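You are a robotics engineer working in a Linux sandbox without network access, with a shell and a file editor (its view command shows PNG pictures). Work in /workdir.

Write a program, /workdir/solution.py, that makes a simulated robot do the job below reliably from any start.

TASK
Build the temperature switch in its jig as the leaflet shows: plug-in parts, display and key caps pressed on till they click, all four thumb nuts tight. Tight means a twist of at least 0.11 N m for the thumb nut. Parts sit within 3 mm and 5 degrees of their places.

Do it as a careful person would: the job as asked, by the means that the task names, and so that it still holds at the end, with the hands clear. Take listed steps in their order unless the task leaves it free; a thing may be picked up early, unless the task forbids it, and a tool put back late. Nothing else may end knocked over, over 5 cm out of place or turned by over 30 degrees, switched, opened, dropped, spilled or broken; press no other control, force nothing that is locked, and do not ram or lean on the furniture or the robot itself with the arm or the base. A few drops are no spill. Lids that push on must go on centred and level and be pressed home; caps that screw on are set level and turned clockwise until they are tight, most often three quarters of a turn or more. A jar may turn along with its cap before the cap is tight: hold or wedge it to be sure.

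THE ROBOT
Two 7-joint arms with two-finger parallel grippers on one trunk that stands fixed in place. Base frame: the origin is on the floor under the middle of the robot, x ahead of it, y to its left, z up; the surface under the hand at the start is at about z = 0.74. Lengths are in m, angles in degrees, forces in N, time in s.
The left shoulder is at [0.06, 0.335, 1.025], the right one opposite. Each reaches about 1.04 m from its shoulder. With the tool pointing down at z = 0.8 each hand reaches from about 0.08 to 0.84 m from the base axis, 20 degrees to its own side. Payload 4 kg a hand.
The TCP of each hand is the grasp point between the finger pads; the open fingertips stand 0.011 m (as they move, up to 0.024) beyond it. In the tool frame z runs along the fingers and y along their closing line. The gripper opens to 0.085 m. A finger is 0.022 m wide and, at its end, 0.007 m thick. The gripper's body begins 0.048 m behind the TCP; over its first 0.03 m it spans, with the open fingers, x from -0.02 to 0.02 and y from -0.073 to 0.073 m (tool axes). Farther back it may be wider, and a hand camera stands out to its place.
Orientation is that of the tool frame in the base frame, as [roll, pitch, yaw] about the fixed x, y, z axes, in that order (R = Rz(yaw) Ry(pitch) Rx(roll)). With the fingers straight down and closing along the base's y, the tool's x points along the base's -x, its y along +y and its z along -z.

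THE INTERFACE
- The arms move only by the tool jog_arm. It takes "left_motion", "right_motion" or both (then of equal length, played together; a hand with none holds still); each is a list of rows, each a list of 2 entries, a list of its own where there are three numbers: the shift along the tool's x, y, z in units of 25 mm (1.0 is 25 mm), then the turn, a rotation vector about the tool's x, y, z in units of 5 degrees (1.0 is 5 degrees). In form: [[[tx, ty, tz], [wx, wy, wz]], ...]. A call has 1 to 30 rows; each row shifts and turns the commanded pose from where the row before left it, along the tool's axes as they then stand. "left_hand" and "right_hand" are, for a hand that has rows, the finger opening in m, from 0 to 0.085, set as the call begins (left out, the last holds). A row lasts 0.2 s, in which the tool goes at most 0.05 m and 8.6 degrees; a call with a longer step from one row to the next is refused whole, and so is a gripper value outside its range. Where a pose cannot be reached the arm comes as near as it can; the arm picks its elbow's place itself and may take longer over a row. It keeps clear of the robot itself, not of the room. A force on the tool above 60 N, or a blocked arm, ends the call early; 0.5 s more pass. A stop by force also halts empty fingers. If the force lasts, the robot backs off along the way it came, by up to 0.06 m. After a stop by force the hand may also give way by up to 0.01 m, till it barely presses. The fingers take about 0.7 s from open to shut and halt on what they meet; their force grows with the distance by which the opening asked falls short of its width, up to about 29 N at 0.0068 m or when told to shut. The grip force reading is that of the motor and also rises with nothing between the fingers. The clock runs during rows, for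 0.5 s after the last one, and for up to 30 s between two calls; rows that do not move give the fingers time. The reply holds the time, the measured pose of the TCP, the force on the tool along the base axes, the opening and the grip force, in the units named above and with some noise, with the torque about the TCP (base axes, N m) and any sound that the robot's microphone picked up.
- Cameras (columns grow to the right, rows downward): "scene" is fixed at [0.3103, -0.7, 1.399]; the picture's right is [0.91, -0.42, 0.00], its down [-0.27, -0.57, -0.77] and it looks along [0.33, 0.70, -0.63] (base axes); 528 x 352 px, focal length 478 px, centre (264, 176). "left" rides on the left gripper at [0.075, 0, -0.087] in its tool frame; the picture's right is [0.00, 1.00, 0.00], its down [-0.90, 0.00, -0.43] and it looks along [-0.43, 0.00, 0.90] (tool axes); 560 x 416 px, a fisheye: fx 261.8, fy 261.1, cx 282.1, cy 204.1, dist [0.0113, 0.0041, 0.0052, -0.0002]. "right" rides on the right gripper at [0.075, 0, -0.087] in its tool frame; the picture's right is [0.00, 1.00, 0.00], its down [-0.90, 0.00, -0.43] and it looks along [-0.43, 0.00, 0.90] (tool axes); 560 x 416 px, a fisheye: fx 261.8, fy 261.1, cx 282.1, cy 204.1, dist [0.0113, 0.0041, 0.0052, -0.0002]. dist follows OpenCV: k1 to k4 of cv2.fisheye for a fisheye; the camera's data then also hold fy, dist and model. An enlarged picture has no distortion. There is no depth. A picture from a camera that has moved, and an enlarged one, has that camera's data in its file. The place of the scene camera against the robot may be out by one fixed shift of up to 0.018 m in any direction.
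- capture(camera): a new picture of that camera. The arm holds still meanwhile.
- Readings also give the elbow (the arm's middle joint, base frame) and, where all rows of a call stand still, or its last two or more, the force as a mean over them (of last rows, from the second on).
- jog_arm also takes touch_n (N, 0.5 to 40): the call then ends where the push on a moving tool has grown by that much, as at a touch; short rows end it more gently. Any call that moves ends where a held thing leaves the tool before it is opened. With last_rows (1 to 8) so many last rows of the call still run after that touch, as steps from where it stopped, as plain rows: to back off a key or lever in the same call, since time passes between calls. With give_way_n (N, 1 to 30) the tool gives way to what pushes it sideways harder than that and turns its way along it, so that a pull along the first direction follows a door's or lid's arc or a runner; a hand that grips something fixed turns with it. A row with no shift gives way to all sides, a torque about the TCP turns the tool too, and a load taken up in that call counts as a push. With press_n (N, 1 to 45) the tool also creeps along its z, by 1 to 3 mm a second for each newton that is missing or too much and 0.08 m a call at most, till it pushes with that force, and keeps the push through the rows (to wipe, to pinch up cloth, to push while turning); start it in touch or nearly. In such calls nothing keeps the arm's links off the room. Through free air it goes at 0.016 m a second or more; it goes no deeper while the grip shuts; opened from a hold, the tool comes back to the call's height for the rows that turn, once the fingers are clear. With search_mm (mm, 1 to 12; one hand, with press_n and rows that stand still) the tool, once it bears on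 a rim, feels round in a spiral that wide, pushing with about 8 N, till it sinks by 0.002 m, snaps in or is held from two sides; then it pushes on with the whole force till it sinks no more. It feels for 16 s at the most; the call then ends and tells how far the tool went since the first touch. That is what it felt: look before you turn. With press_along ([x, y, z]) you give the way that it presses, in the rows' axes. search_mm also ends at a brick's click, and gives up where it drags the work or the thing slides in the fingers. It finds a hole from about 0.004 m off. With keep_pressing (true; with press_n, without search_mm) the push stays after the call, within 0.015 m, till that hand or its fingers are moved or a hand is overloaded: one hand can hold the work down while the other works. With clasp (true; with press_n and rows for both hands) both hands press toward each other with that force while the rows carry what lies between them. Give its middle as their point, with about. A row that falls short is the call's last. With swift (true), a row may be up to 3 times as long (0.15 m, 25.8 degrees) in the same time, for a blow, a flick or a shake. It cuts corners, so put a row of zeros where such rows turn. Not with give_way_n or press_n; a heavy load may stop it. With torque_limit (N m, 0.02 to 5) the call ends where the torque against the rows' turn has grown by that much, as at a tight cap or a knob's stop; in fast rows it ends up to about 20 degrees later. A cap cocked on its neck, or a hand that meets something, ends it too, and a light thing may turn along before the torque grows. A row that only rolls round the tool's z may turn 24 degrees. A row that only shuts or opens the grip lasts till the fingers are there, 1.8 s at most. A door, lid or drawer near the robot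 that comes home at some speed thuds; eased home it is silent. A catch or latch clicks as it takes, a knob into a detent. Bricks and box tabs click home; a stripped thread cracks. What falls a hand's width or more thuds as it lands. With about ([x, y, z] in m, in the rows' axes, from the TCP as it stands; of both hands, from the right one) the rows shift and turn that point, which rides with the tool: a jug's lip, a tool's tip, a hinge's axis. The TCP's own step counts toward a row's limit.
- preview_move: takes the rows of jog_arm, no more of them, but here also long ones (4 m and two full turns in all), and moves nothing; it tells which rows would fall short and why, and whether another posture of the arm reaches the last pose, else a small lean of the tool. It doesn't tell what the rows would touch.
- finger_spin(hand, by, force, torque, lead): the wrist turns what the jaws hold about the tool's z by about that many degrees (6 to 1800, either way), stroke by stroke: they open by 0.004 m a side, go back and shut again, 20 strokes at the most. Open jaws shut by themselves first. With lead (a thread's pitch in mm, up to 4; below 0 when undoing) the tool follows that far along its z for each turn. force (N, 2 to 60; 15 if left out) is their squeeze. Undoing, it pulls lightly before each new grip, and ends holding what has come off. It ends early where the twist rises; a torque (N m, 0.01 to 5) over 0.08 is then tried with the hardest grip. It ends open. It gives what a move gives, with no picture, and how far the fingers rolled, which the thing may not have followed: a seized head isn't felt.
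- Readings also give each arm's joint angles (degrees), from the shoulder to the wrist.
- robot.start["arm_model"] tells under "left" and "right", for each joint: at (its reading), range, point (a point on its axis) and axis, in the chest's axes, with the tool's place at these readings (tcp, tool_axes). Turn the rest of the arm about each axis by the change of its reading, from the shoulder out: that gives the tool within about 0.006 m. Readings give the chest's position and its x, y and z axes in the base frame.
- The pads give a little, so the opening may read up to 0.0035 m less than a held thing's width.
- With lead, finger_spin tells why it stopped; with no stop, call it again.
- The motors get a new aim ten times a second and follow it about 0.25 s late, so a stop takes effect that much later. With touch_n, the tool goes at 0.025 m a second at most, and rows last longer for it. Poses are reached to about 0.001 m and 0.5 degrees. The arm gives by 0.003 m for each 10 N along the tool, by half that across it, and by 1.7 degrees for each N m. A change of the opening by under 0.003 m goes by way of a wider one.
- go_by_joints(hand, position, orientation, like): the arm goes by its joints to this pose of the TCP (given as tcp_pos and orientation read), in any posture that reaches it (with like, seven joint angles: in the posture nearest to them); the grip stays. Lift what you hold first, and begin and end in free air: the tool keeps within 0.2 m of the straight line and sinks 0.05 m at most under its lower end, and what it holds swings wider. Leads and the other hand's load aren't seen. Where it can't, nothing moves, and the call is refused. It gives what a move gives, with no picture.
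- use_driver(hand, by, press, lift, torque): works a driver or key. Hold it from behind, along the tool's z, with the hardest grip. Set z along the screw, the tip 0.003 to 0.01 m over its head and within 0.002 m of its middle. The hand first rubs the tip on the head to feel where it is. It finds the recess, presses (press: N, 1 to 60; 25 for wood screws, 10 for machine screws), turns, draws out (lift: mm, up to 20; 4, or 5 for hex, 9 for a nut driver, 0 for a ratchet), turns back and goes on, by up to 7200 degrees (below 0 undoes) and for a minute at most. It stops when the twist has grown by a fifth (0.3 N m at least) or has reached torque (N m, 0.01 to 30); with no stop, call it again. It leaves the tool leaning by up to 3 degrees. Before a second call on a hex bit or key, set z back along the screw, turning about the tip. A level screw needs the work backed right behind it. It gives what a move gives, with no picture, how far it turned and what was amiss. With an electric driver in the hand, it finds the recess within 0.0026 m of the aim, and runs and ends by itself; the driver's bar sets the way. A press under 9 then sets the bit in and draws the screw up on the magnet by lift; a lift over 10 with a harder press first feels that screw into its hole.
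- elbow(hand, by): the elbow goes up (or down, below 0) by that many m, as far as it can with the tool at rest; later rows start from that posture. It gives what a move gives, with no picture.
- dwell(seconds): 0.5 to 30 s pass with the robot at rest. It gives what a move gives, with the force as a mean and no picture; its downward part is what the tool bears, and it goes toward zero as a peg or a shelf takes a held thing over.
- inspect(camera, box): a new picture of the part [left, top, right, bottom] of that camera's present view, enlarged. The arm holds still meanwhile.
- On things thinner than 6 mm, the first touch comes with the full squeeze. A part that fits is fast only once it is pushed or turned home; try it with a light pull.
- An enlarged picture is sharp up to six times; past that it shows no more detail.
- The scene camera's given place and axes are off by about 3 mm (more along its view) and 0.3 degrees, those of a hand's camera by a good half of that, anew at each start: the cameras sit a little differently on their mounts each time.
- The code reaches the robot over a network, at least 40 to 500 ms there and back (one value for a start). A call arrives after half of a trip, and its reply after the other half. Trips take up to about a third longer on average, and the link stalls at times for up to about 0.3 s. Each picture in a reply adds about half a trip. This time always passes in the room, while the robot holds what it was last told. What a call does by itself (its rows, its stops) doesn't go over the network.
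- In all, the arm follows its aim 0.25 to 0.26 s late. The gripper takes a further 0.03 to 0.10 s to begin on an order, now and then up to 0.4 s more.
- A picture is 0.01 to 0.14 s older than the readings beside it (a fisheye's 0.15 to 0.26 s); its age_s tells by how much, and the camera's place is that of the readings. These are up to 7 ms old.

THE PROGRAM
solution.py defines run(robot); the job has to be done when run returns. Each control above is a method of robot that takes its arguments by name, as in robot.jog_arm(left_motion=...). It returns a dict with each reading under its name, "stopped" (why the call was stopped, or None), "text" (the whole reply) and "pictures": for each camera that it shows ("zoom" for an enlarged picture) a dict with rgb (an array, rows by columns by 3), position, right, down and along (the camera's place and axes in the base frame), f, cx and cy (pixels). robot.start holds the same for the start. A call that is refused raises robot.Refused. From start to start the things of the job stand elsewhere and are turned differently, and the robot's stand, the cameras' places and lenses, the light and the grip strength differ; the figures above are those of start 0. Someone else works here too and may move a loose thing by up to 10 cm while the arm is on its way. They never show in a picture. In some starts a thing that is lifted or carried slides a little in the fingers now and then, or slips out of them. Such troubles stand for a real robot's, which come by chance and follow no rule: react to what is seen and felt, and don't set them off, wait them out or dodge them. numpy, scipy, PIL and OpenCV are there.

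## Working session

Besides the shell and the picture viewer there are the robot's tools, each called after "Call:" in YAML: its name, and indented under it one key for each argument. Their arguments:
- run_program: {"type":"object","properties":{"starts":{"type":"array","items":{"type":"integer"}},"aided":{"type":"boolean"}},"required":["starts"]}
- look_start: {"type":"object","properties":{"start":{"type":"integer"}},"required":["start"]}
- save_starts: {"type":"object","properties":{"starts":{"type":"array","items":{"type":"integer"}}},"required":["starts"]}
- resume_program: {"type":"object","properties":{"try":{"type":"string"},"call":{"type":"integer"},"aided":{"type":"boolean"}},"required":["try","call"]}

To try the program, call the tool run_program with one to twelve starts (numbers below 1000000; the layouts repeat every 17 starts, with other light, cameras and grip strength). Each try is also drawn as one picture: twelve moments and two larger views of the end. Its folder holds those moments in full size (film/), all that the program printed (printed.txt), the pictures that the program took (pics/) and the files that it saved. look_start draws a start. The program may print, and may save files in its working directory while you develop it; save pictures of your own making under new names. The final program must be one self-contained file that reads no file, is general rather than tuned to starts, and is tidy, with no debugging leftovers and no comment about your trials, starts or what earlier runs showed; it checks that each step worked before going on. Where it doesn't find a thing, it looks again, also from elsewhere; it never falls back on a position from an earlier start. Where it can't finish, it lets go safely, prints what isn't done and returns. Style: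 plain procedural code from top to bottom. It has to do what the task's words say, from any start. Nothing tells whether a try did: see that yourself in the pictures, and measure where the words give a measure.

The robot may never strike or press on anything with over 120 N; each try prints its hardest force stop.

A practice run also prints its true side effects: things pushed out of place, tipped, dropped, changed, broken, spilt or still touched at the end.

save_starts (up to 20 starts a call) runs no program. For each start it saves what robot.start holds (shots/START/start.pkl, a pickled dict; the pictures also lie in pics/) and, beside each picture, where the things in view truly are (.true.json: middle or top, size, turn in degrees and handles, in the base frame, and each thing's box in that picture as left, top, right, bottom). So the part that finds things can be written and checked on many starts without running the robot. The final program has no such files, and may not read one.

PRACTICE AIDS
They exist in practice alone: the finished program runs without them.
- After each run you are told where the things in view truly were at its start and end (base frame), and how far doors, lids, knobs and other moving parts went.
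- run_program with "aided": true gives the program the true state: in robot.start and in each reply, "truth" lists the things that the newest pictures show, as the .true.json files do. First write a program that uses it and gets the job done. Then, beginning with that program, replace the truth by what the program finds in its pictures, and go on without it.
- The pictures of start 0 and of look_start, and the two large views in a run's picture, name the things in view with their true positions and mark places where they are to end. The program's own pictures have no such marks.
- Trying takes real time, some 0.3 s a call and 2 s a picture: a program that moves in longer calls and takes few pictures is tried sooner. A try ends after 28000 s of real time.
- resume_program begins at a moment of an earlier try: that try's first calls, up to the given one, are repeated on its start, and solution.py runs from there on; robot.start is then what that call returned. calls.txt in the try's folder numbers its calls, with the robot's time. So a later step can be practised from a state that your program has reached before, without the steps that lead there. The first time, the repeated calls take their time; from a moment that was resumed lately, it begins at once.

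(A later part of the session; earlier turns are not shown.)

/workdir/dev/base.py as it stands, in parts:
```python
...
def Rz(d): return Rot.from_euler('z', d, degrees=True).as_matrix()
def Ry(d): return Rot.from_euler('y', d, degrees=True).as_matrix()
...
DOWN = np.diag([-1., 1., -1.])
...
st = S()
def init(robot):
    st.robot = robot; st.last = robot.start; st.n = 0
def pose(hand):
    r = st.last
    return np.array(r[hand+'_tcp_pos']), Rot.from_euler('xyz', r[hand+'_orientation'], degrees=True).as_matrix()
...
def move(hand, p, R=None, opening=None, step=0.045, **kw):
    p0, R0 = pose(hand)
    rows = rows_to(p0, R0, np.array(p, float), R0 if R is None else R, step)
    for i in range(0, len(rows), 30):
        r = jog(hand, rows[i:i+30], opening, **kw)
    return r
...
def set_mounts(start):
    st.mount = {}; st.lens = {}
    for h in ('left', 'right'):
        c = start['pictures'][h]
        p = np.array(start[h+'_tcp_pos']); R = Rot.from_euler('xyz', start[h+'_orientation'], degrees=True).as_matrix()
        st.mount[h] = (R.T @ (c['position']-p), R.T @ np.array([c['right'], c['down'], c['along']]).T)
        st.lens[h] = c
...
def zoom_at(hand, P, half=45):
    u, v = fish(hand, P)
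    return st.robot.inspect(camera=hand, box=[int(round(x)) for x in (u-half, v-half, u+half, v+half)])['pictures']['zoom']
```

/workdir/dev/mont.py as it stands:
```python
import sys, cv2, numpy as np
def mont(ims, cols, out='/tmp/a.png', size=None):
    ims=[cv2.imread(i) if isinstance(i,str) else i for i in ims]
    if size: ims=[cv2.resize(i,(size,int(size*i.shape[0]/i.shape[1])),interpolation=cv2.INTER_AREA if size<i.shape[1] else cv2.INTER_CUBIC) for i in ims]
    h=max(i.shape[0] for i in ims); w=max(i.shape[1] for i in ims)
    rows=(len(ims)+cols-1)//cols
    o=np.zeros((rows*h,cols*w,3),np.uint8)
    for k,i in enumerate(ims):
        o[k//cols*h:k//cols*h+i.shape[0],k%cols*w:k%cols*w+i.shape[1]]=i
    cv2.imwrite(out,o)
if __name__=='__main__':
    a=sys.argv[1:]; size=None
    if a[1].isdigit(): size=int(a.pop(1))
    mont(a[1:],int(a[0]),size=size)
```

Call:
run_program:
  starts: [0]
  aided: true

```text
start 0: the program ran to its end; ended at 6 s after 16 calls; force stops 0; side effects: none; picture: runs/004_start0/film.png
truly, at the start (base frame, m): power board middle [0.58, 0.13, 0.763], turned -90.0 degrees; board pillar middle [0.523, -0.226, 0.762], turned 101.0 degrees; board pillar middle [0.531, -0.199, 0.762], turned -62.0 degrees; board pillar middle [0.537, -0.078, 0.762], turned -109.0 degrees; board pillar middle [0.576, -0.347, 0.762], turned 176.0 degrees; display board middle [0.664, 0.13, 0.765], turned -90.0 degrees; case cover middle [0.839, 0.287, 0.76], turned -89.0 degrees; plug-in relay middle [0.459, 0.11, 0.748], turned -15.0 degrees; blade fuse middle [0.7, 0.311, 0.76], turned -140.0 degrees; buzzer middle [0.656, 0.307, 0.758], turned 50.0 degrees; output connector middle [0.762, 0.012, 0.759], turned -133.0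 degrees; display module middle [0.673, -0.056, 0.757], turned -148.0 degrees; key cap middle [0.763, -0.313, 0.757], turned 161.0 degrees; key cap middle [0.514, 0.13, 0.757], turned 160.0 degrees; key cap middle [0.809, -0.359, 0.746], turned -108.0 degrees; key cap middle [0.651, -0.234, 0.757], turned -139.0 degrees
truly, at the end (base frame, m): power board middle [0.58, 0.13, 0.763], turned -90.0 degrees; board pillar middle [0.523, -0.226, 0.762], turned 101.0 degrees; board pillar middle [0.531, -0.199, 0.762], turned -62.0 degrees; board pillar middle [0.537, -0.078, 0.762], turned -109.0 degrees; board pillar middle [0.576, -0.347, 0.762], turned 176.0 degrees; display board middle [0.664, 0.13, 0.765], turned -90.0 degrees; case cover middle [0.839, 0.287, 0.76], turned -89.0 degrees; plug-in relay middle [0.459, 0.11, 0.748], turned -15.0 degrees; blade fuse middle [0.7, 0.311, 0.76], turned -140.0 degrees; buzzer middle [0.656, 0.307, 0.758], turned 50.0 degrees; output connector middle [0.762, 0.012, 0.759], turned -133.0 degrees; display module middle [0.673, -0.056, 0.757], turned -148.0 degrees; key cap middle [0.763, -0.313, 0.757], turned 161.0 degrees; key cap middle [0.514, 0.13, 0.757], turned 160.0 degrees; key cap middle [0.809, -0.359, 0.746], turned -108.0 degrees; key cap middle [0.651, -0.234, 0.757], turned -139.0 degrees
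{'left': (array([ 0.0752,  0.0001, -0.0866]), array([[ 1.000e-03, -9.028e-01, -4.301e-01],
       [ 1.000e+00,  1.200e-03,  1.000e-04],
       [ 5.000e-04, -4.301e-01,  9.028e-01]])), 'right': (array([ 0.07524944, -0.0008    , -0.08633147]), array([[ 3.99126727e-04, -9.02951386e-01, -4.29724708e-01],
       [ 1.00000000e+00,  1.00000000e-04,  6.00000000e-04],
       [-5.00697370e-04, -4.29724708e-01,  9.02951386e-01]]))}
4.24 times; it has an f, cx and cy of its own
4.86 times; it has an f, cx and cy of its own
4.85 times; it has an f, cx and cy of its own
4.23 times; it has an f, cx and cy of its own
5.19 times; it has an f, cx and cy of its own
5.93 times; it has an f, cx and cy of its own
5.93 times; it has an f, cx and cy of its own
5.17 times; it has an f, cx and cy of its own
5.63 times; it has an f, cx and cy of its own
6.42 times; it has an f, cx and cy of its own
6.41 times; it has an f, cx and cy of its own
5.62 times; it has an f, cx and cy of its own
```

```bash
cd /workdir; python3 - <<'E'
import sys,glob,cv2; sys.path.insert(0,'dev')
from mont import *
f=sorted(glob.glob('runs/004_start0/pics/*zoom.png'))[::-1]
mont([cv2.imread(i)[::-1,::-1] for i in f],4,size=480)
E
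```

```text
(no output)
```

View /tmp/a.png

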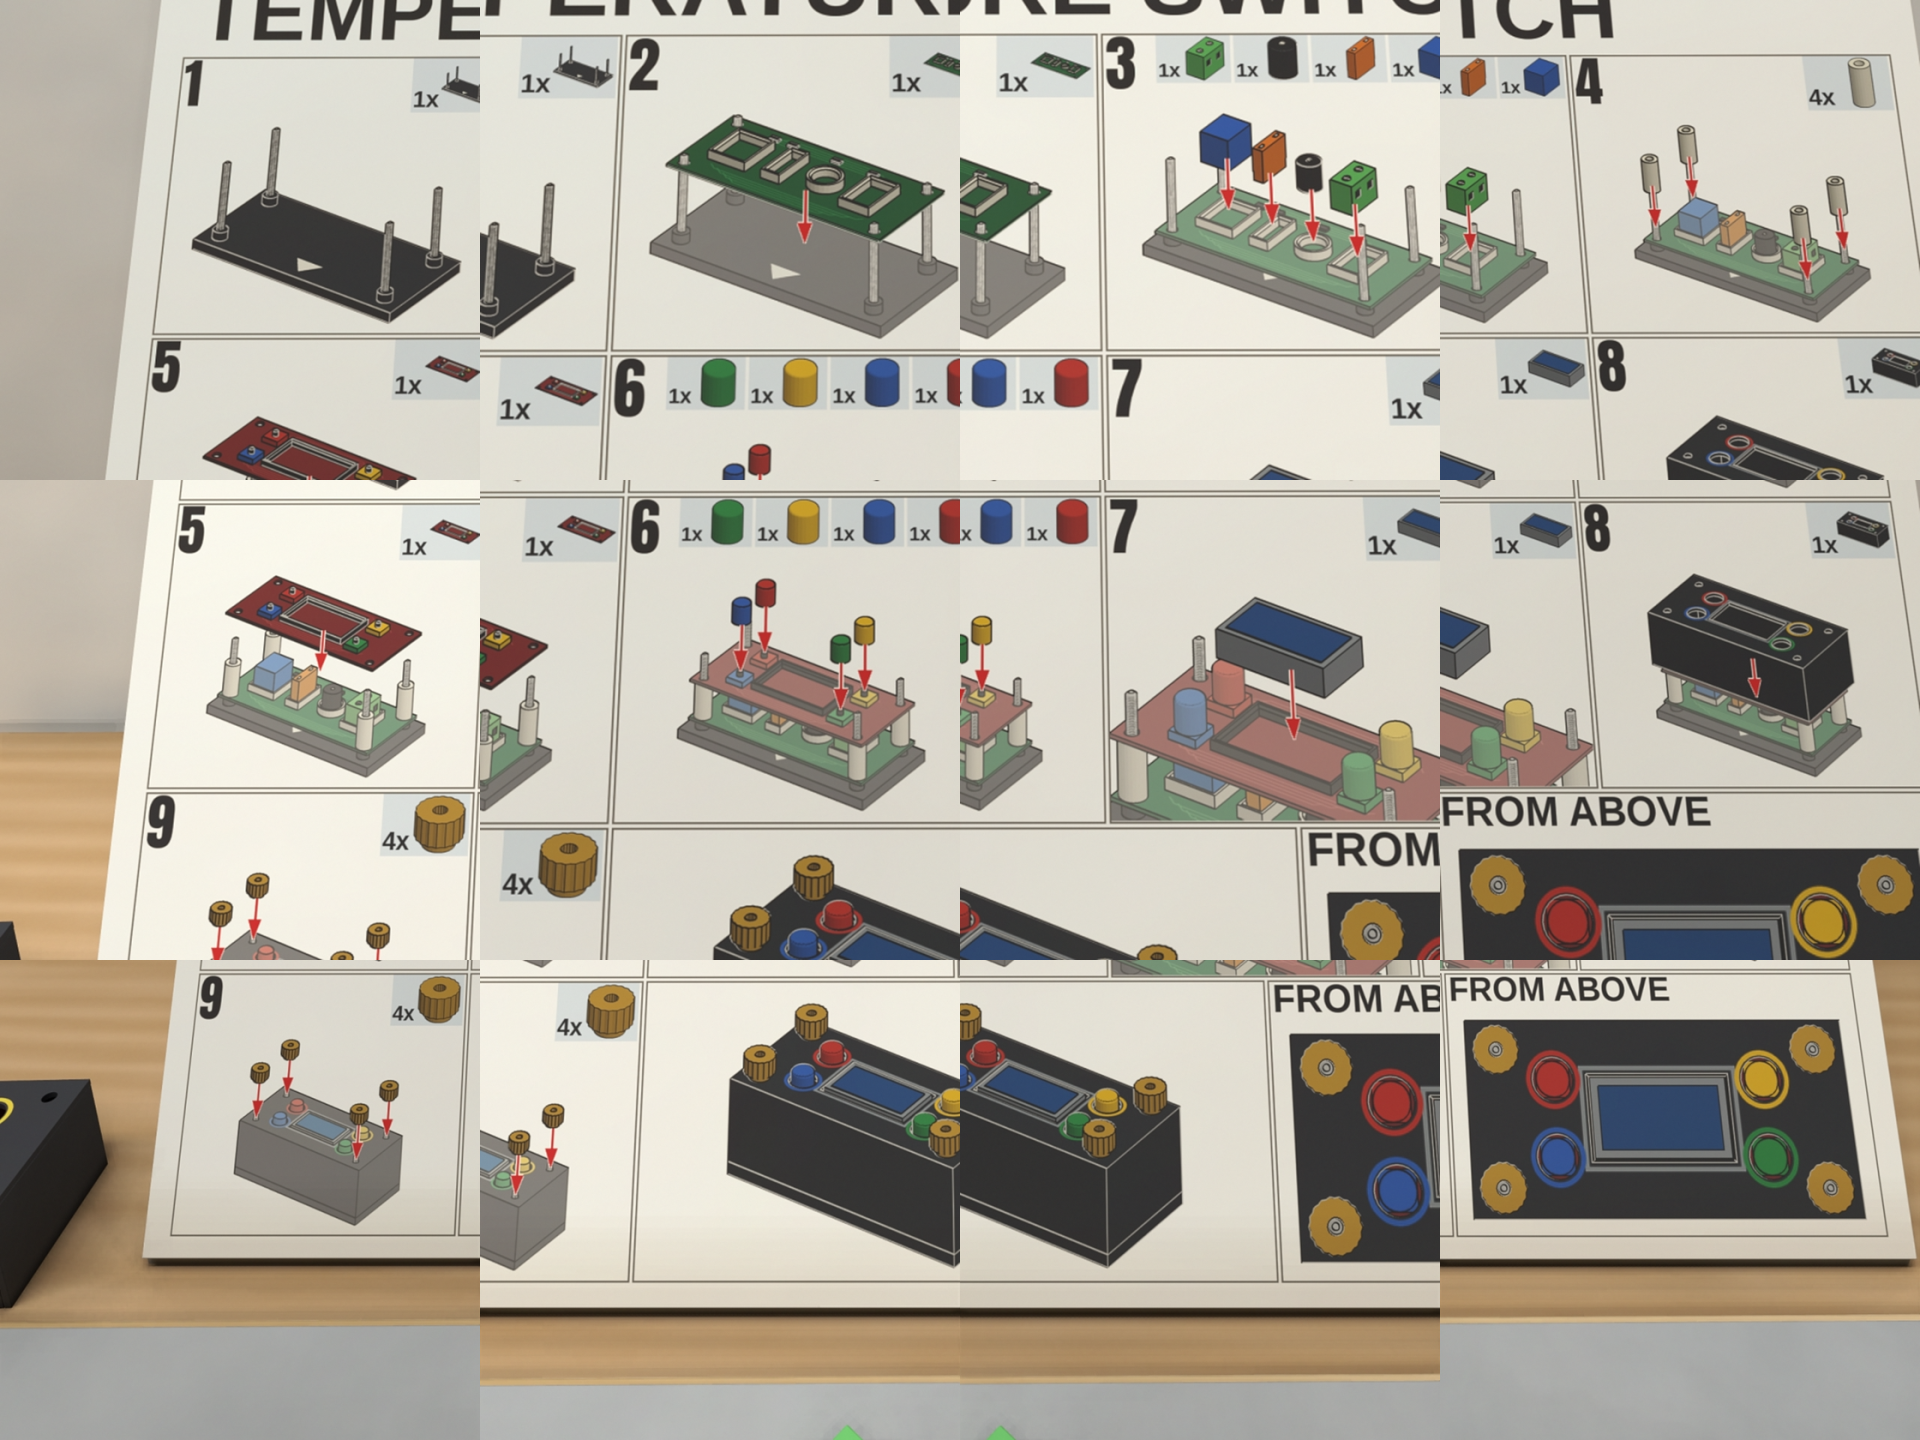

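```bash
cd /workdir; cat > solution.py <<'E'
import sys, os
sys.path.insert(0, '/workdir/dev')
from base import *
def run(robot):
    init(robot); set_mounts(robot.start)
    move('right', [0.45, -0.40, 1.05], DOWN)
    def look(P, h=0.10, half=45, yaw=0, hand='left', dx=0.0, tilt=0):
        R = Rz(yaw) @ Ry(tilt) @ DOWN
        P = np.array(P)
        move(hand, P + np.array([0,0,h]) + Rz(yaw) @ np.array([dx,0,0]), R)
        st.last = robot.dwell(seconds=0.5)
        return zoom_at(hand, P, half)
    look([0.58,-0.02,0.77], 0.12, 95, dx=0.03)
    look([0.58,0.13,0.763], 0.10, 95, dx=0.06)
    look([0.664,0.13,0.765], 0.10, 95, dx=0.06)
    look([0.459,0.11,0.748], 0.06, 45, dx=0.0)
    look([0.514,0.13,0.757], 0.06, 45, dx=0.0)
    look([0.70,0.311,0.76], 0.06, 45, dx=0.0)
    look([0.656,0.307,0.758], 0.06, 45, dx=0.0)
    look([0.762,0.012,0.759], 0.06, 45, dx=0.0)
    look([0.673,-0.056,0.757], 0.08, 60, dx=0.0)
    look([0.535,-0.21,0.76], 0.06, 70, dx=0.0)
    look([0.664,0.23,0.755], 0.06, 45, dx=0.0)
    look([0.80,0.287,0.78], 0.12, 110, dx=0.0)
    print([ (t['name'],t['centre'],t['size']) for t in st.last.get('truth',[])])
E
```

```text
(no output)
```

Call:
run_program:
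  starts: [0]
  aided: true

```text
start 0: the program ran to its end; ended at 39 s after 37 calls; force stops 0; side effects: none; picture: runs/005_start0/film.png
truly, at the start (base frame, m): power board middle [0.58, 0.13, 0.763], turned -90.0 degrees; board pillar middle [0.523, -0.226, 0.762], turned 101.0 degrees; board pillar middle [0.531, -0.199, 0.762], turned -62.0 degrees; board pillar middle [0.537, -0.078, 0.762], turned -109.0 degrees; board pillar middle [0.576, -0.347, 0.762], turned 176.0 degrees; display board middle [0.664, 0.13, 0.765], turned -90.0 degrees; case cover middle [0.839, 0.287, 0.76], turned -89.0 degrees; plug-in relay middle [0.459, 0.11, 0.748], turned -15.0 degrees; blade fuse middle [0.7, 0.311, 0.76], turned -140.0 degrees; buzzer middle [0.656, 0.307, 0.758], turned 50.0 degrees; output connector middle [0.762, 0.012, 0.759], turned -133.0 degrees; display module middle [0.673, -0.056, 0.757], turned -148.0 degrees; key cap middle [0.763, -0.313, 0.757], turned 161.0 degrees; key cap middle [0.514, 0.13, 0.757], turned 160.0 degrees; key cap middle [0.809, -0.359, 0.746], turned -108.0 degrees; key cap middle [0.651, -0.234, 0.757], turned -139.0 degrees
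truly, at the end (base frame, m): power board middle [0.58, 0.13, 0.763], turned -90.0 degrees; board pillar middle [0.523, -0.226, 0.762], turned 101.0 degrees; board pillar middle [0.531, -0.199, 0.762], turned -62.0 degrees; board pillar middle [0.537, -0.078, 0.762], turned -109.0 degrees; board pillar middle [0.576, -0.347, 0.762], turned 176.0 degrees; display board middle [0.664, 0.13, 0.765], turned -90.0 degrees; case cover middle [0.839, 0.287, 0.76], turned -89.0 degrees; plug-in relay middle [0.459, 0.11, 0.748], turned -15.0 degrees; blade fuse middle [0.7, 0.311, 0.76], turned -140.0 degrees; buzzer middle [0.656, 0.307, 0.758], turned 50.0 degrees; output connector middle [0.762, 0.012, 0.759], turned -133.0 degrees; display module middle [0.673, -0.056, 0.757], turned -148.0 degrees; key cap middle [0.763, -0.313, 0.757], turned 161.0 degrees; key cap middle [0.514, 0.13, 0.757], turned 160.0 degrees; key cap middle [0.809, -0.359, 0.746], turned -108.0 degrees; key cap middle [0.651, -0.234, 0.757], turned -139.0 degrees
[('power board', [0.58, 0.13, 0.763], [0.116, 0.051, 0.007]), ('board pillar', [0.523, -0.226, 0.762], [0.01, 0.01, 0.022]), ('board pillar', [0.531, -0.199, 0.762], [0.01, 0.01, 0.022]), ('board pillar', [0.537, -0.078, 0.762], [0.01, 0.01, 0.022]), ('board pillar', [0.576, -0.347, 0.762], [0.01, 0.01, 0.022]), ('display board', [0.664, 0.13, 0.765], [0.116, 0.051, 0.009]), ('case cover', [0.839, 0.287, 0.76], [0.124, 0.059, 0.041]), ('plug-in relay', [0.459, 0.11, 0.748], [0.016, 0.019, 0.017]), ('blade fuse', [0.7, 0.311, 0.76], [0.006, 0.019, 0.018]), ('buzzer', [0.656, 0.307, 0.758], [0.012, 0.012, 0.015]), ('output connector', [0.762, 0.012, 0.759], [0.012, 0.02, 0.016]), ('display module', [0.673, -0.056, 0.757], [0.044, 0.024, 0.012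]), ('key cap', [0.763, -0.313, 0.757], [0.011, 0.011, 0.012]), ('key cap', [0.514, 0.13, 0.757], [0.011, 0.011, 0.012]), ('key cap', [0.809, -0.359, 0.746], [0.011, 0.011, 0.012]), ('key cap', [0.651, -0.234, 0.757], [0.011, 0.011, 0.012])]
```

```bash
cd /workdir; python3 dev/mont.py 4 500 runs/005_start0/pics/*zoom.png
```

```text
(no output)
```

View /tmp/a.png

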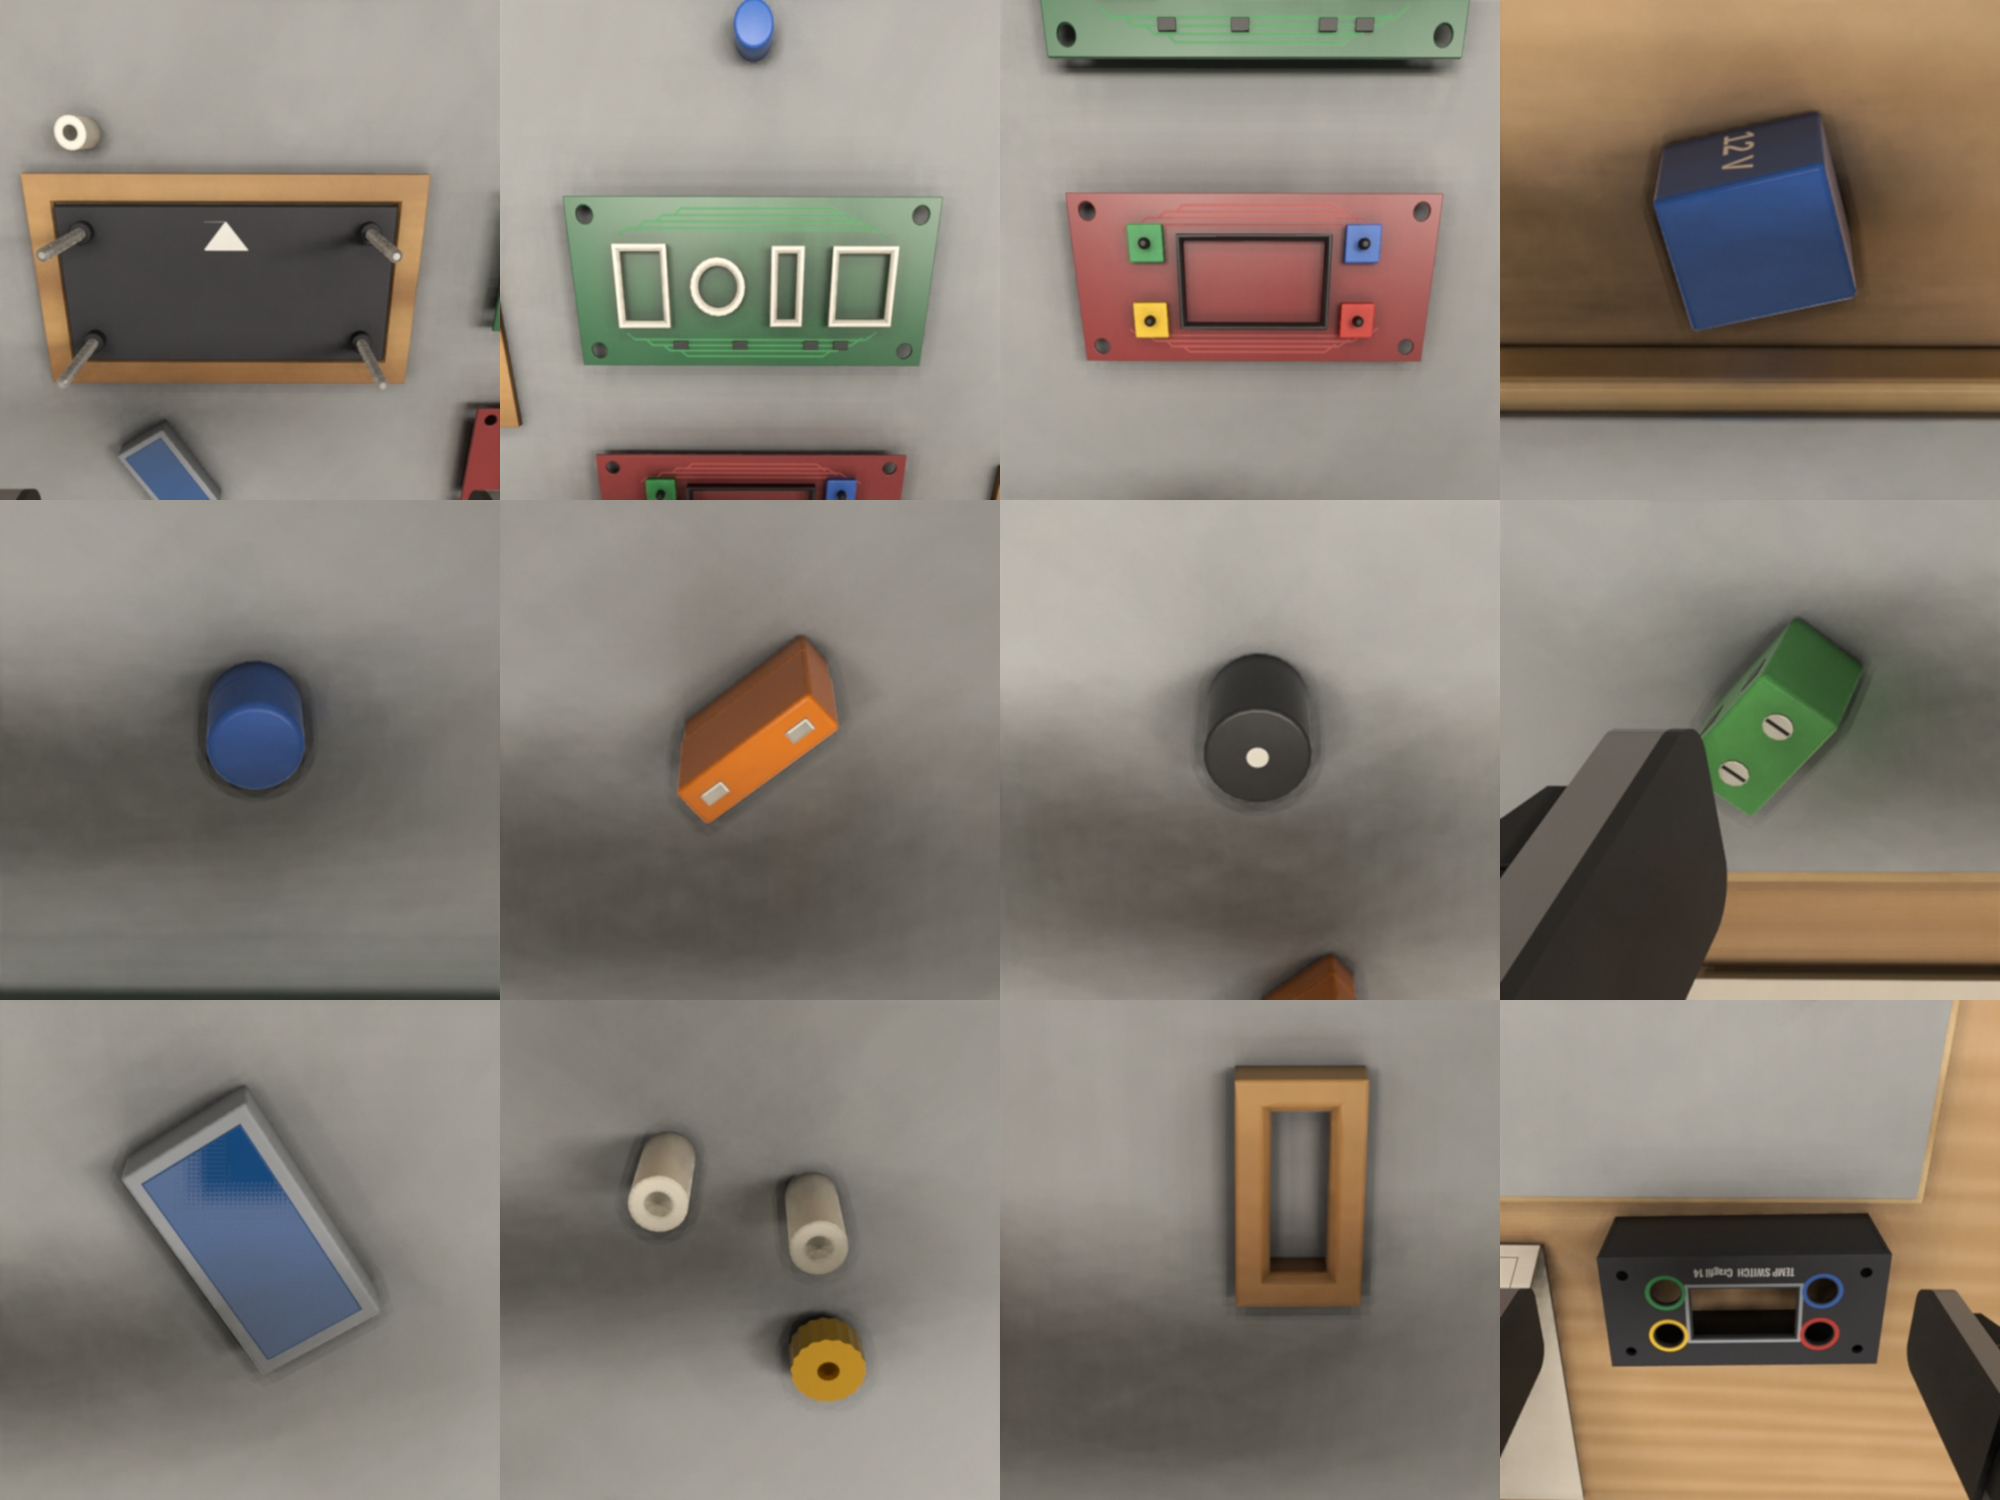

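```bash
cd /workdir
python3 - <<'E'
import pickle, numpy as np
from scipy.spatial.transform import Rotation as Rot
np.set_printoptions(precision=4,suppress=True,linewidth=200)
for i in range(0,17,3):
    s=pickle.load(open(f'shots/{i}/start.pkl','rb'))
    for h in ('left','right'):
        c=s['pictures'][h]; p=np.array(s[h+'_tcp_pos']); R=Rot.from_euler('xyz',s[h+'_orientation'],degrees=True).as_matrix()
        print(i,h,R.T@(c['position']-p),R.T@c['along'],R.T@c['right'],c['f'],c['fy'],c['cx'],c['cy'],c['dist'],c['rgb'].shape)
E
cat > solution.py <<'E'
import sys, os
sys.path.insert(0, '/workdir/dev')
from base import *
def run(robot):
    init(robot); set_mounts(robot.start)
    move('right', [0.45, -0.40, 1.05], DOWN)
    data = []
    def look(name, P, d=0.16, half=45, yaw=0, hand='left', tilt=0):
        R = Rz(yaw) @ Ry(tilt) @ DOWN
        P = np.array(P)
        o, A = st.mount[hand]
        p = P - R @ (o + A[:,2]*d)
        p0, R0 = pose(hand)
        y0 = getattr(st, 'yaw', 0)
        if abs(yaw-y0) > 120:
            move(hand, (p0+p)/2+[0,0,0.04], Rz((yaw+y0)/2) @ DOWN)
        st.yaw = yaw
        move(hand, p, R)
        e = [np.round((pose(hand)[0]-p)*1000,1).tolist()]
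        for k in range(3 if len(data)<4 else 1):
            st.last = robot.dwell(seconds=0.5 if len(data)<4 else 1.2)
            e.append(np.round((pose(hand)[0]-p)*1000,1).tolist())
        z = zoom_at(hand, P, half)
        print(name, yaw, tilt, e, st.last[hand+'_joint angles'], st.last['stopped'])
        data.append(dict(name=name, P=P, pic=z, r={k:v for k,v in st.last.items() if k!='pictures'}))
    for yaw,tilt,d in [(0,0,.21),(60,10,.22),(120,0,.21),(180,15,.25),(250,0,.21),(90,-15,.26)]:
        look('jig',[0.58,-0.02,0.775], d, 95, yaw, tilt=tilt)
    for yaw,tilt,d in [(0,0,.19),(90,15,.19),(180,0,.19),(270,-10,.22)]:
        look('power',[0.58,0.13,0.763], d, 92, yaw, tilt=tilt)
    for yaw,tilt,d in [(270,0,.19),(180,15,.19),(90,0,.19),(0,-15,.22)]:
        look('dboard',[0.664,0.13,0.763], d, 92, yaw, tilt=tilt)
    for yaw,tilt,d in [(0,0,.22),(50,-10,.22),(280,0,.22)]:
        look('cover',[0.755,0.13,0.78], d, 95, yaw, tilt=tilt)
    for name,P in [('fuse',[0.763,0.246,.76]),('relay',[0.695,0.295,.76]),('buzzer',[0.594,0.314,.758]),('conn',[0.575,0.216,.759]),('cap',[0.499,0.077,.757]),('pillar',[0.53,-0.032,.762]),('display',[0.68,-0.035,.757])]:
        for yaw,tilt,d in [(0,-12,.18),(90,-12,.2),(290,-12,.2)][::1 if st.yaw<100 else -1]:
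            look(name,P,d+(0.03 if name in('pillar','display') else 0),45,yaw,tilt=tilt)
    pickle.dump(data, open('data.pkl','wb'))
E
```

```text
0 left [ 0.0752  0.0001 -0.0866] [-0.4301  0.0001  0.9028] [0.001  1.     0.0005] 261.8 261.1 282.1 204.1 [ 0.0113  0.0041  0.0052 -0.0002] (416, 560, 3)
0 right [ 0.0752 -0.0008 -0.0863] [-0.4297  0.0006  0.903 ] [ 0.0004  1.     -0.0005] 261.8 261.1 282.1 204.1 [ 0.0113  0.0041  0.0052 -0.0002] (416, 560, 3)
3 left [ 0.0748  0.0001 -0.0864] [-0.4318 -0.0003  0.902 ] [0.0013 1.     0.001 ] 261.8 261.1 282.1 204.1 [ 0.0113  0.0041  0.0052 -0.0002] (416, 560, 3)
3 right [ 0.074  -0.0003 -0.0858] [-0.432  -0.0001  0.9019] [0.0011 1.     0.0006] 261.8 261.1 282.1 204.1 [ 0.0113  0.0041  0.0052 -0.0002] (416, 560, 3)
6 left [ 0.075   0.0001 -0.0864] [-0.431   0.0007  0.9024] [ 0.0013  1.     -0.0002] 261.8 261.1 282.1 204.1 [ 0.0113  0.0041  0.0052 -0.0002] (416, 560, 3)
6 right [ 0.0754  0.0004 -0.0861] [-0.4302  0.0013  0.9028] [ 0.0011  1.     -0.0009] 261.8 261.1 282.1 204.1 [ 0.0113  0.0041  0.0052 -0.0002] (416, 560, 3)
9 left [ 0.0753 -0.0005 -0.0865] [-0.4305 -0.0008  0.9027] [0.0002 1.     0.001 ] 261.8 261.1 282.1 204.1 [ 0.0113  0.0041  0.0052 -0.0002] (416, 560, 3)
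9 right [ 0.0754 -0.0008 -0.0862] [-0.4309  0.0001  0.9024] [0.0004 1.     0.0001] 261.8 261.1 282.1 204.1 [ 0.0113  0.0041  0.0052 -0.0002] (416, 560, 3)
12 left [ 0.0752 -0.     -0.0865] [-0.4304  0.0012  0.9026] [ 0.0004  1.     -0.0012] 261.8 261.1 282.1 204.1 [ 0.0113  0.0041  0.0052 -0.0002] (416, 560, 3)
12 right [ 0.0755  0.0006 -0.0862] [-0.4307  0.0009  0.9025] [ 0.0002  1.     -0.001 ] 261.8 261.1 282.1 204.1 [ 0.0113  0.0041  0.0052 -0.0002] (416, 560, 3)
15 left [ 0.0754 -0.     -0.0867] [-0.4303 -0.0006  0.9027] [0.0015 1.     0.0014] 261.8 261.1 282.1 204.1 [ 0.0113  0.0041  0.0052 -0.0002] (416, 560, 3)
15 right [ 0.0754 -0.001  -0.0858] [-0.4303 -0.0002  0.9028] [0.0014 1.     0.001 ] 261.8 261.1 282.1 204.1 [ 0.0113  0.0041  0.0052 -0.0002] (416, 560, 3)
```

Call:
run_program:
  starts: [8]
  aided: true

```text
start 8: the program ran to its end; ended at 242 s after 132 calls; force stops 0; side effects: none; picture: runs/006_start8/film.png
truly, at the start (base frame, m): power board middle [0.58, 0.13, 0.763], turned -90.0 degrees; board pillar middle [0.721, -0.095, 0.762], turned 131.0 degrees; board pillar middle [0.494, -0.098, 0.762], turned 47.0 degrees; board pillar middle [0.537, -0.059, 0.762], turned -138.0 degrees; board pillar middle [0.53, -0.032, 0.762], turned -145.0 degrees; display board middle [0.664, 0.13, 0.765], turned -90.0 degrees; case cover middle [0.755, 0.13, 0.771], turned -90.0 degrees; plug-in relay middle [0.695, 0.295, 0.759], turned -30.0 degrees; blade fuse middle [0.763, 0.246, 0.76], turned -42.0 degrees; buzzer middle [0.594, 0.314, 0.758], turned -68.0 degrees; output connector middle [0.575, 0.216, 0.759], turned 147.0 degrees; display module middle [0.68, -0.035, 0.757], turned 57.0 degrees; key cap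 middle [0.516, -0.157, 0.757], turned 64.0 degrees; key cap middle [0.596, -0.127, 0.757], turned -157.0 degrees; key cap middle [0.755, -0.257, 0.757], turned -25.0 degrees; key cap middle [0.499, 0.077, 0.757], turned 28.0 degrees
truly, at the end (base frame, m): power board middle [0.58, 0.13, 0.763], turned -90.0 degrees; board pillar middle [0.721, -0.095, 0.762], turned 131.0 degrees; board pillar middle [0.494, -0.098, 0.762], turned 47.0 degrees; board pillar middle [0.537, -0.059, 0.762], turned -138.0 degrees; board pillar middle [0.53, -0.032, 0.762], turned -145.0 degrees; display board middle [0.664, 0.13, 0.765], turned -90.0 degrees; case cover middle [0.755, 0.13, 0.771], turned -90.0 degrees; plug-in relay middle [0.695, 0.295, 0.759], turned -30.0 degrees; blade fuse middle [0.763, 0.246, 0.76], turned -42.0 degrees; buzzer middle [0.594, 0.314, 0.758], turned -68.0 degrees; output connector middle [0.575, 0.216, 0.759], turned 147.0 degrees; display module middle [0.68, -0.035, 0.757], turned 57.0 degrees; key cap middle [0.516, -0.157, 0.757], turned 64.0 degrees; key cap middle [0.596, -0.127, 0.757], turned -157.0 degrees; key cap middle [0.755, -0.257, 0.757], turned -25.0 degrees; key cap middle [0.499, 0.077, 0.757], turned 28.0 degrees
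 0.3]] [-10.5, 57.6, -66.9, 87.0, 69.6, 66.3, 110.5] None
cover 0 0 [[2.2, -3.3, -2.2], [2.4, -3.1, -2.3]] [12.5, 74.8, -62.8, 11.6, 60.4, 100.1, 157.3] None
cover 50 -10 [[-0.6, 3.5, 0.1], [-0.7, 3.4, 0.1]] [12.5, 69.4, -53.9, 29.9, 59.0, 91.0, 93.9] None
cover 280 0 [[-17.3, -25.8, 14.8], [-17.6, -26.2, 14.5]] [18.3, 75.0, -47.2, 2.4, 51.0, 104.3, 18.1] None
fuse 290 -12 [[-1.4, 0.2, 0.1], [-1.4, 0.0, -0.2]] [-13.4, 66.5, -45.7, 43.5, 32.1, 74.3, -124.5] None
fuse 90 -12 [[-5.3, 21.3, 26.7], [-5.3, 21.4, 26.9]] [8.7, 77.7, -47.3, 1.3, 50.2, 104.0, 11.5] None
fuse 0 -12 [[0.5, -0.0, 0.1], [0.6, -0.3, -0.4]] [-14.8, 69.8, -66.6, 59.0, 68.1, 72.6, 140.5] None
relay 0 -12 [[-1.8, 2.4, 0.2], [-1.6, 2.3, 0.3]] [-27.0, 64.7, -68.2, 79.3, 68.9, 67.2, 133.7] None
relay 90 -12 [[1.4, -1.6, 0.4], [1.3, -2.0, 0.9]] [-4.9, 64.8, -50.1, 51.4, 55.2, 85.5, 56.2] None
relay 290 -12 [[0.6, 0.3, 1.3], [0.8, -0.2, 1.0]] [-17.3, 53.5, -26.8, 65.2, 11.4, 60.9, -113.9] None
buzzer 290 -12 [[-4.2, 0.3, 0.4], [-3.5, 0.3, 0.4]] [-26.1, 42.6, -29.4, 90.6, 10.7, 47.8, -112.8] None
buzzer 90 -12 [[0.4, -1.3, -0.5], [0.5, -0.9, -0.2]] [-17.5, 58.7, -60.9, 80.5, 60.2, 80.0, 39.9] None
buzzer 0 -12 [[-1.3, 0.4, 0.5], [-1.3, 0.4, 0.4]] [-38.0, 63.2, -77.1, 101.7, 76.5, 67.4, 119.0] None
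conn 0 -12 [[0.5, 1.1, -1.2], [0.8, 0.7, -0.9]] [-25.9, 62.5, -76.4, 102.2, 76.5, 68.2, 107.2] None
conn 90 -12 [[-0.8, -1.0, -0.0], [-0.9, -0.7, 0.1]] [-5.8, 59.0, -59.8, 78.1, 57.9, 81.8, 31.4] None
conn 290 -12 [[-0.2, -1.2, 0.7], [-0.3, -1.2, 0.6]] [-14.5, 40.3, -27.9, 94.3, 9.7, 44.3, -123.3] None
cap 290 -12 [[-1.9, -1.0, -1.8], [-1.6, -0.3, -2.3]] [5.4, 35.2, -24.7, 104.6, 10.4, 34.6, -143.1] None
cap 90 -12 [[-0.5, 0.6, -0.6], [-0.7, 0.6, -0.5]] [10.4, 60.0, -60.7, 77.3, 55.8, 83.8, 15.3] None
cap 0 -12 [[0.7, 0.1, 0.8], [0.6, 0.1, 1.3]] [-5.6, 61.5, -76.1, 104.2, 76.9, 71.9, 85.5] None
pillar 0 -12 [[-1.5, -1.2, 0.2], [-1.1, -0.6, 0.7]] [9.7, 62.8, -74.7, 86.4, 73.5, 78.1, 87.9] None
pillar 90 -12 [[-0.3, 1.5, -1.9], [-0.1, 1.6, -1.8]] [30.1, 67.9, -58.0, 42.2, 57.1, 97.9, 25.5] None
pillar 290 -12 [[0.7, -0.6, -0.4], [0.7, -0.7, -0.3]] [11.3, 40.9, -32.5, 88.9, 19.3, 46.4, -157.4] None
display 290 -12 [[-2.8, 0.6, 1.4], [-2.8, 0.8, 1.4]] [11.8, 56.7, -31.0, 55.3, 19.3, 63.8, -145.5] None
display 90 -12 [[-9.6, 48.7, 38.9], [-9.6, 48.7, 38.9]] [30.6, 74.4, -33.4, 2.3, 33.4, 103.3, -41.6] None
display 0 -12 [[-0.7, -1.5, 2.1], [-0.5, -1.1, 2.1]] [61.3, 76.6, 92.7, 59.2, -80.4, 87.2, -175.3] None
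```

```bash
cd /workdir; cat runs/006_start8/printed.txt | cut -c1-200; python3 dev/mont.py 7 280 runs/006_start8/pics/*zoom.png
```

```text
jig 0 0 [[1.0, -1.2, 0.9], [0.8, -0.4, 1.2], [0.8, -0.4, 1.1], [0.7, -0.4, 1.1]] [20.5, 53.9, -33.8, 59.9, 28.0, 73.4, 129.3] None
jig 60 10 [[-1.2, -0.7, -0.5], [-1.4, -0.7, -0.6], [-1.4, -0.7, -0.6], [-1.4, -0.7, -0.6]] [18.4, 53.3, -26.0, 57.0, 11.1, 72.0, 82.3] None
jig 120 0 [[0.5, 1.3, -1.6], [0.5, 0.8, -1.2], [0.5, 0.8, -1.3], [0.5, 0.8, -1.3]] [31.5, 54.1, -7.4, 52.1, 6.2, 74.3, 22.5] None
jig 180 15 [[-0.4, 0.8, -0.7], [-0.4, 0.5, -0.6], [-0.4, 0.5, -0.6], [-0.4, 0.5, -0.6]] [45.0, 40.2, 11.6, 74.6, 1.8, 53.6, -38.1] None
jig 250 0 [[0.0, 0.3, -0.2], [0.1, 0.3, 0.2]] [42.1, 51.8, 22.5, 58.5, -18.0, 72.8, -92.0] None
jig 90 -15 [[-1.3, 11.0, 5.7], [-1.3, 10.9, 5.3]] [41.0, 74.7, -51.4, 3.3, 58.1, 112.2, 30.1] None
power 0 0 [[1.0, -0.6, 1.5], [0.9, -0.8, 1.8]] [-10.3, 67.0, -76.4, 78.1, 64.6, 82.7, 116.6] None
power 90 15 [[-1.6, 0.8, -0.1], [-1.6, 0.6, 0.1]] [-21.3, 61.8, -68.4, 84.8, 48.7, 61.9, 40.2] None
power 180 0 [[-0.2, -0.2, 0.4], [-0.3, -0.1, 0.2]] [0.7, 51.2, -39.7, 76.3, 33.6, 64.0, -43.9] None
power 270 -10 [[-0.8, -0.1, -1.3], [-0.6, -0.1, -1.2]] [-2.7, 42.9, -25.2, 82.8, 8.9, 55.0, -110.9] None
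dboard 270 0 [[-0.1, -0.8, -0.2], [-0.5, -0.7, 0.0]] [10.8, 55.2, -16.8, 57.1, 14.6, 69.1, -116.1] None
dboard 180 15 [[1.6, 0.8, 1.4], [1.5, 0.8, 0.3]] [3.5, 48.6, -32.9, 80.5, 41.4, 48.8, -49.6] None
dboard 90 0 [[0.6, -0.1, -0.4], [0.5, -0.2, 0.8]] [0.4, 64.9, -54.5, 53.9, 48.4, 80.1, 47.6] None
dboard 0 -15 [[-1.4, 0.2, 0.3], [-1.3, 0.4, 0.3]] [-10.5, 57.6, -66.9, 87.0, 69.6, 66.3, 110.5] None
cover 0 0 [[2.2, -3.3, -2.2], [2.4, -3.1, -2.3]] [12.5, 74.8, -62.8, 11.6, 60.4, 100.1, 157.3] None
cover 50 -10 [[-0.6, 3.5, 0.1], [-0.7, 3.4, 0.1]] [12.5, 69.4, -53.9, 29.9, 59.0, 91.0, 93.9] None
cover 280 0 [[-17.3, -25.8, 14.8], [-17.6, -26.2, 14.5]] [18.3, 75.0, -47.2, 2.4, 51.0, 104.3, 18.1] None
fuse 290 -12 [[-1.4, 0.2, 0.1], [-1.4, 0.0, -0.2]] [-13.4, 66.5, -45.7, 43.5, 32.1, 74.3, -124.5] None
fuse 90 -12 [[-5.3, 21.3, 26.7], [-5.3, 21.4, 26.9]] [8.7, 77.7, -47.3, 1.3, 50.2, 104.0, 11.5] None
fuse 0 -12 [[0.5, -0.0, 0.1], [0.6, -0.3, -0.4]] [-14.8, 69.8, -66.6, 59.0, 68.1, 72.6, 140.5] None
relay 0 -12 [[-1.8, 2.4, 0.2], [-1.6, 2.3, 0.3]] [-27.0, 64.7, -68.2, 79.3, 68.9, 67.2, 133.7] None
relay 90 -12 [[1.4, -1.6, 0.4], [1.3, -2.0, 0.9]] [-4.9, 64.8, -50.1, 51.4, 55.2, 85.5, 56.2] None
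relay 290 -12 [[0.6, 0.3, 1.3], [0.8, -0.2, 1.0]] [-17.3, 53.5, -26.8, 65.2, 11.4, 60.9, -113.9] None
buzzer 290 -12 [[-4.2, 0.3, 0.4], [-3.5, 0.3, 0.4]] [-26.1, 42.6, -29.4, 90.6, 10.7, 47.8, -112.8] None
buzzer 90 -12 [[0.4, -1.3, -0.5], [0.5, -0.9, -0.2]] [-17.5, 58.7, -60.9, 80.5, 60.2, 80.0, 39.9] None
buzzer 0 -12 [[-1.3, 0.4, 0.5], [-1.3, 0.4, 0.4]] [-38.0, 63.2, -77.1, 101.7, 76.5, 67.4, 119.0] None
conn 0 -12 [[0.5, 1.1, -1.2], [0.8, 0.7, -0.9]] [-25.9, 62.5, -76.4, 102.2, 76.5, 68.2, 107.2] None
conn 90 -12 [[-0.8, -1.0, -0.0], [-0.9, -0.7, 0.1]] [-5.8, 59.0, -59.8, 78.1, 57.9, 81.8, 31.4] None
conn 290 -12 [[-0.2, -1.2, 0.7], [-0.3, -1.2, 0.6]] [-14.5, 40.3, -27.9, 94.3, 9.7, 44.3, -123.3] None
cap 290 -12 [[-1.9, -1.0, -1.8], [-1.6, -0.3, -2.3]] [5.4, 35.2, -24.7, 104.6, 10.4, 34.6, -143.1] None
cap 90 -12 [[-0.5, 0.6, -0.6], [-0.7, 0.6, -0.5]] [10.4, 60.0, -60.7, 77.3, 55.8, 83.8, 15.3] None
cap 0 -12 [[0.7, 0.1, 0.8], [0.6, 0.1, 1.3]] [-5.6, 61.5, -76.1, 104.2, 76.9, 71.9, 85.5] None
pillar 0 -12 [[-1.5, -1.2, 0.2], [-1.1, -0.6, 0.7]] [9.7, 62.8, -74.7, 86.4, 73.5, 78.1, 87.9] None
pillar 90 -12 [[-0.3, 1.5, -1.9], [-0.1, 1.6, -1.8]] [30.1, 67.9, -58.0, 42.2, 57.1, 97.9, 25.5] None
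pillar 290 -12 [[0.7, -0.6, -0.4], [0.7, -0.7, -0.3]] [11.3, 40.9, -32.5, 88.9, 19.3, 46.4, -157.4] None
display 290 -12 [[-2.8, 0.6, 1.4], [-2.8, 0.8, 1.4]] [11.8, 56.7, -31.0, 55.3, 19.3, 63.8, -145.5] None
display 90 -12 [[-9.6, 48.7, 38.9], [-9.6, 48.7, 38.9]] [30.6, 74.4, -33.4, 2.3, 33.4, 103.3, -41.6] None
display 0 -12 [[-0.7, -1.5, 2.1], [-0.5, -1.1, 2.1]] [61.3, 76.6, 92.7, 59.2, -80.4, 87.2, -175.3] None
```

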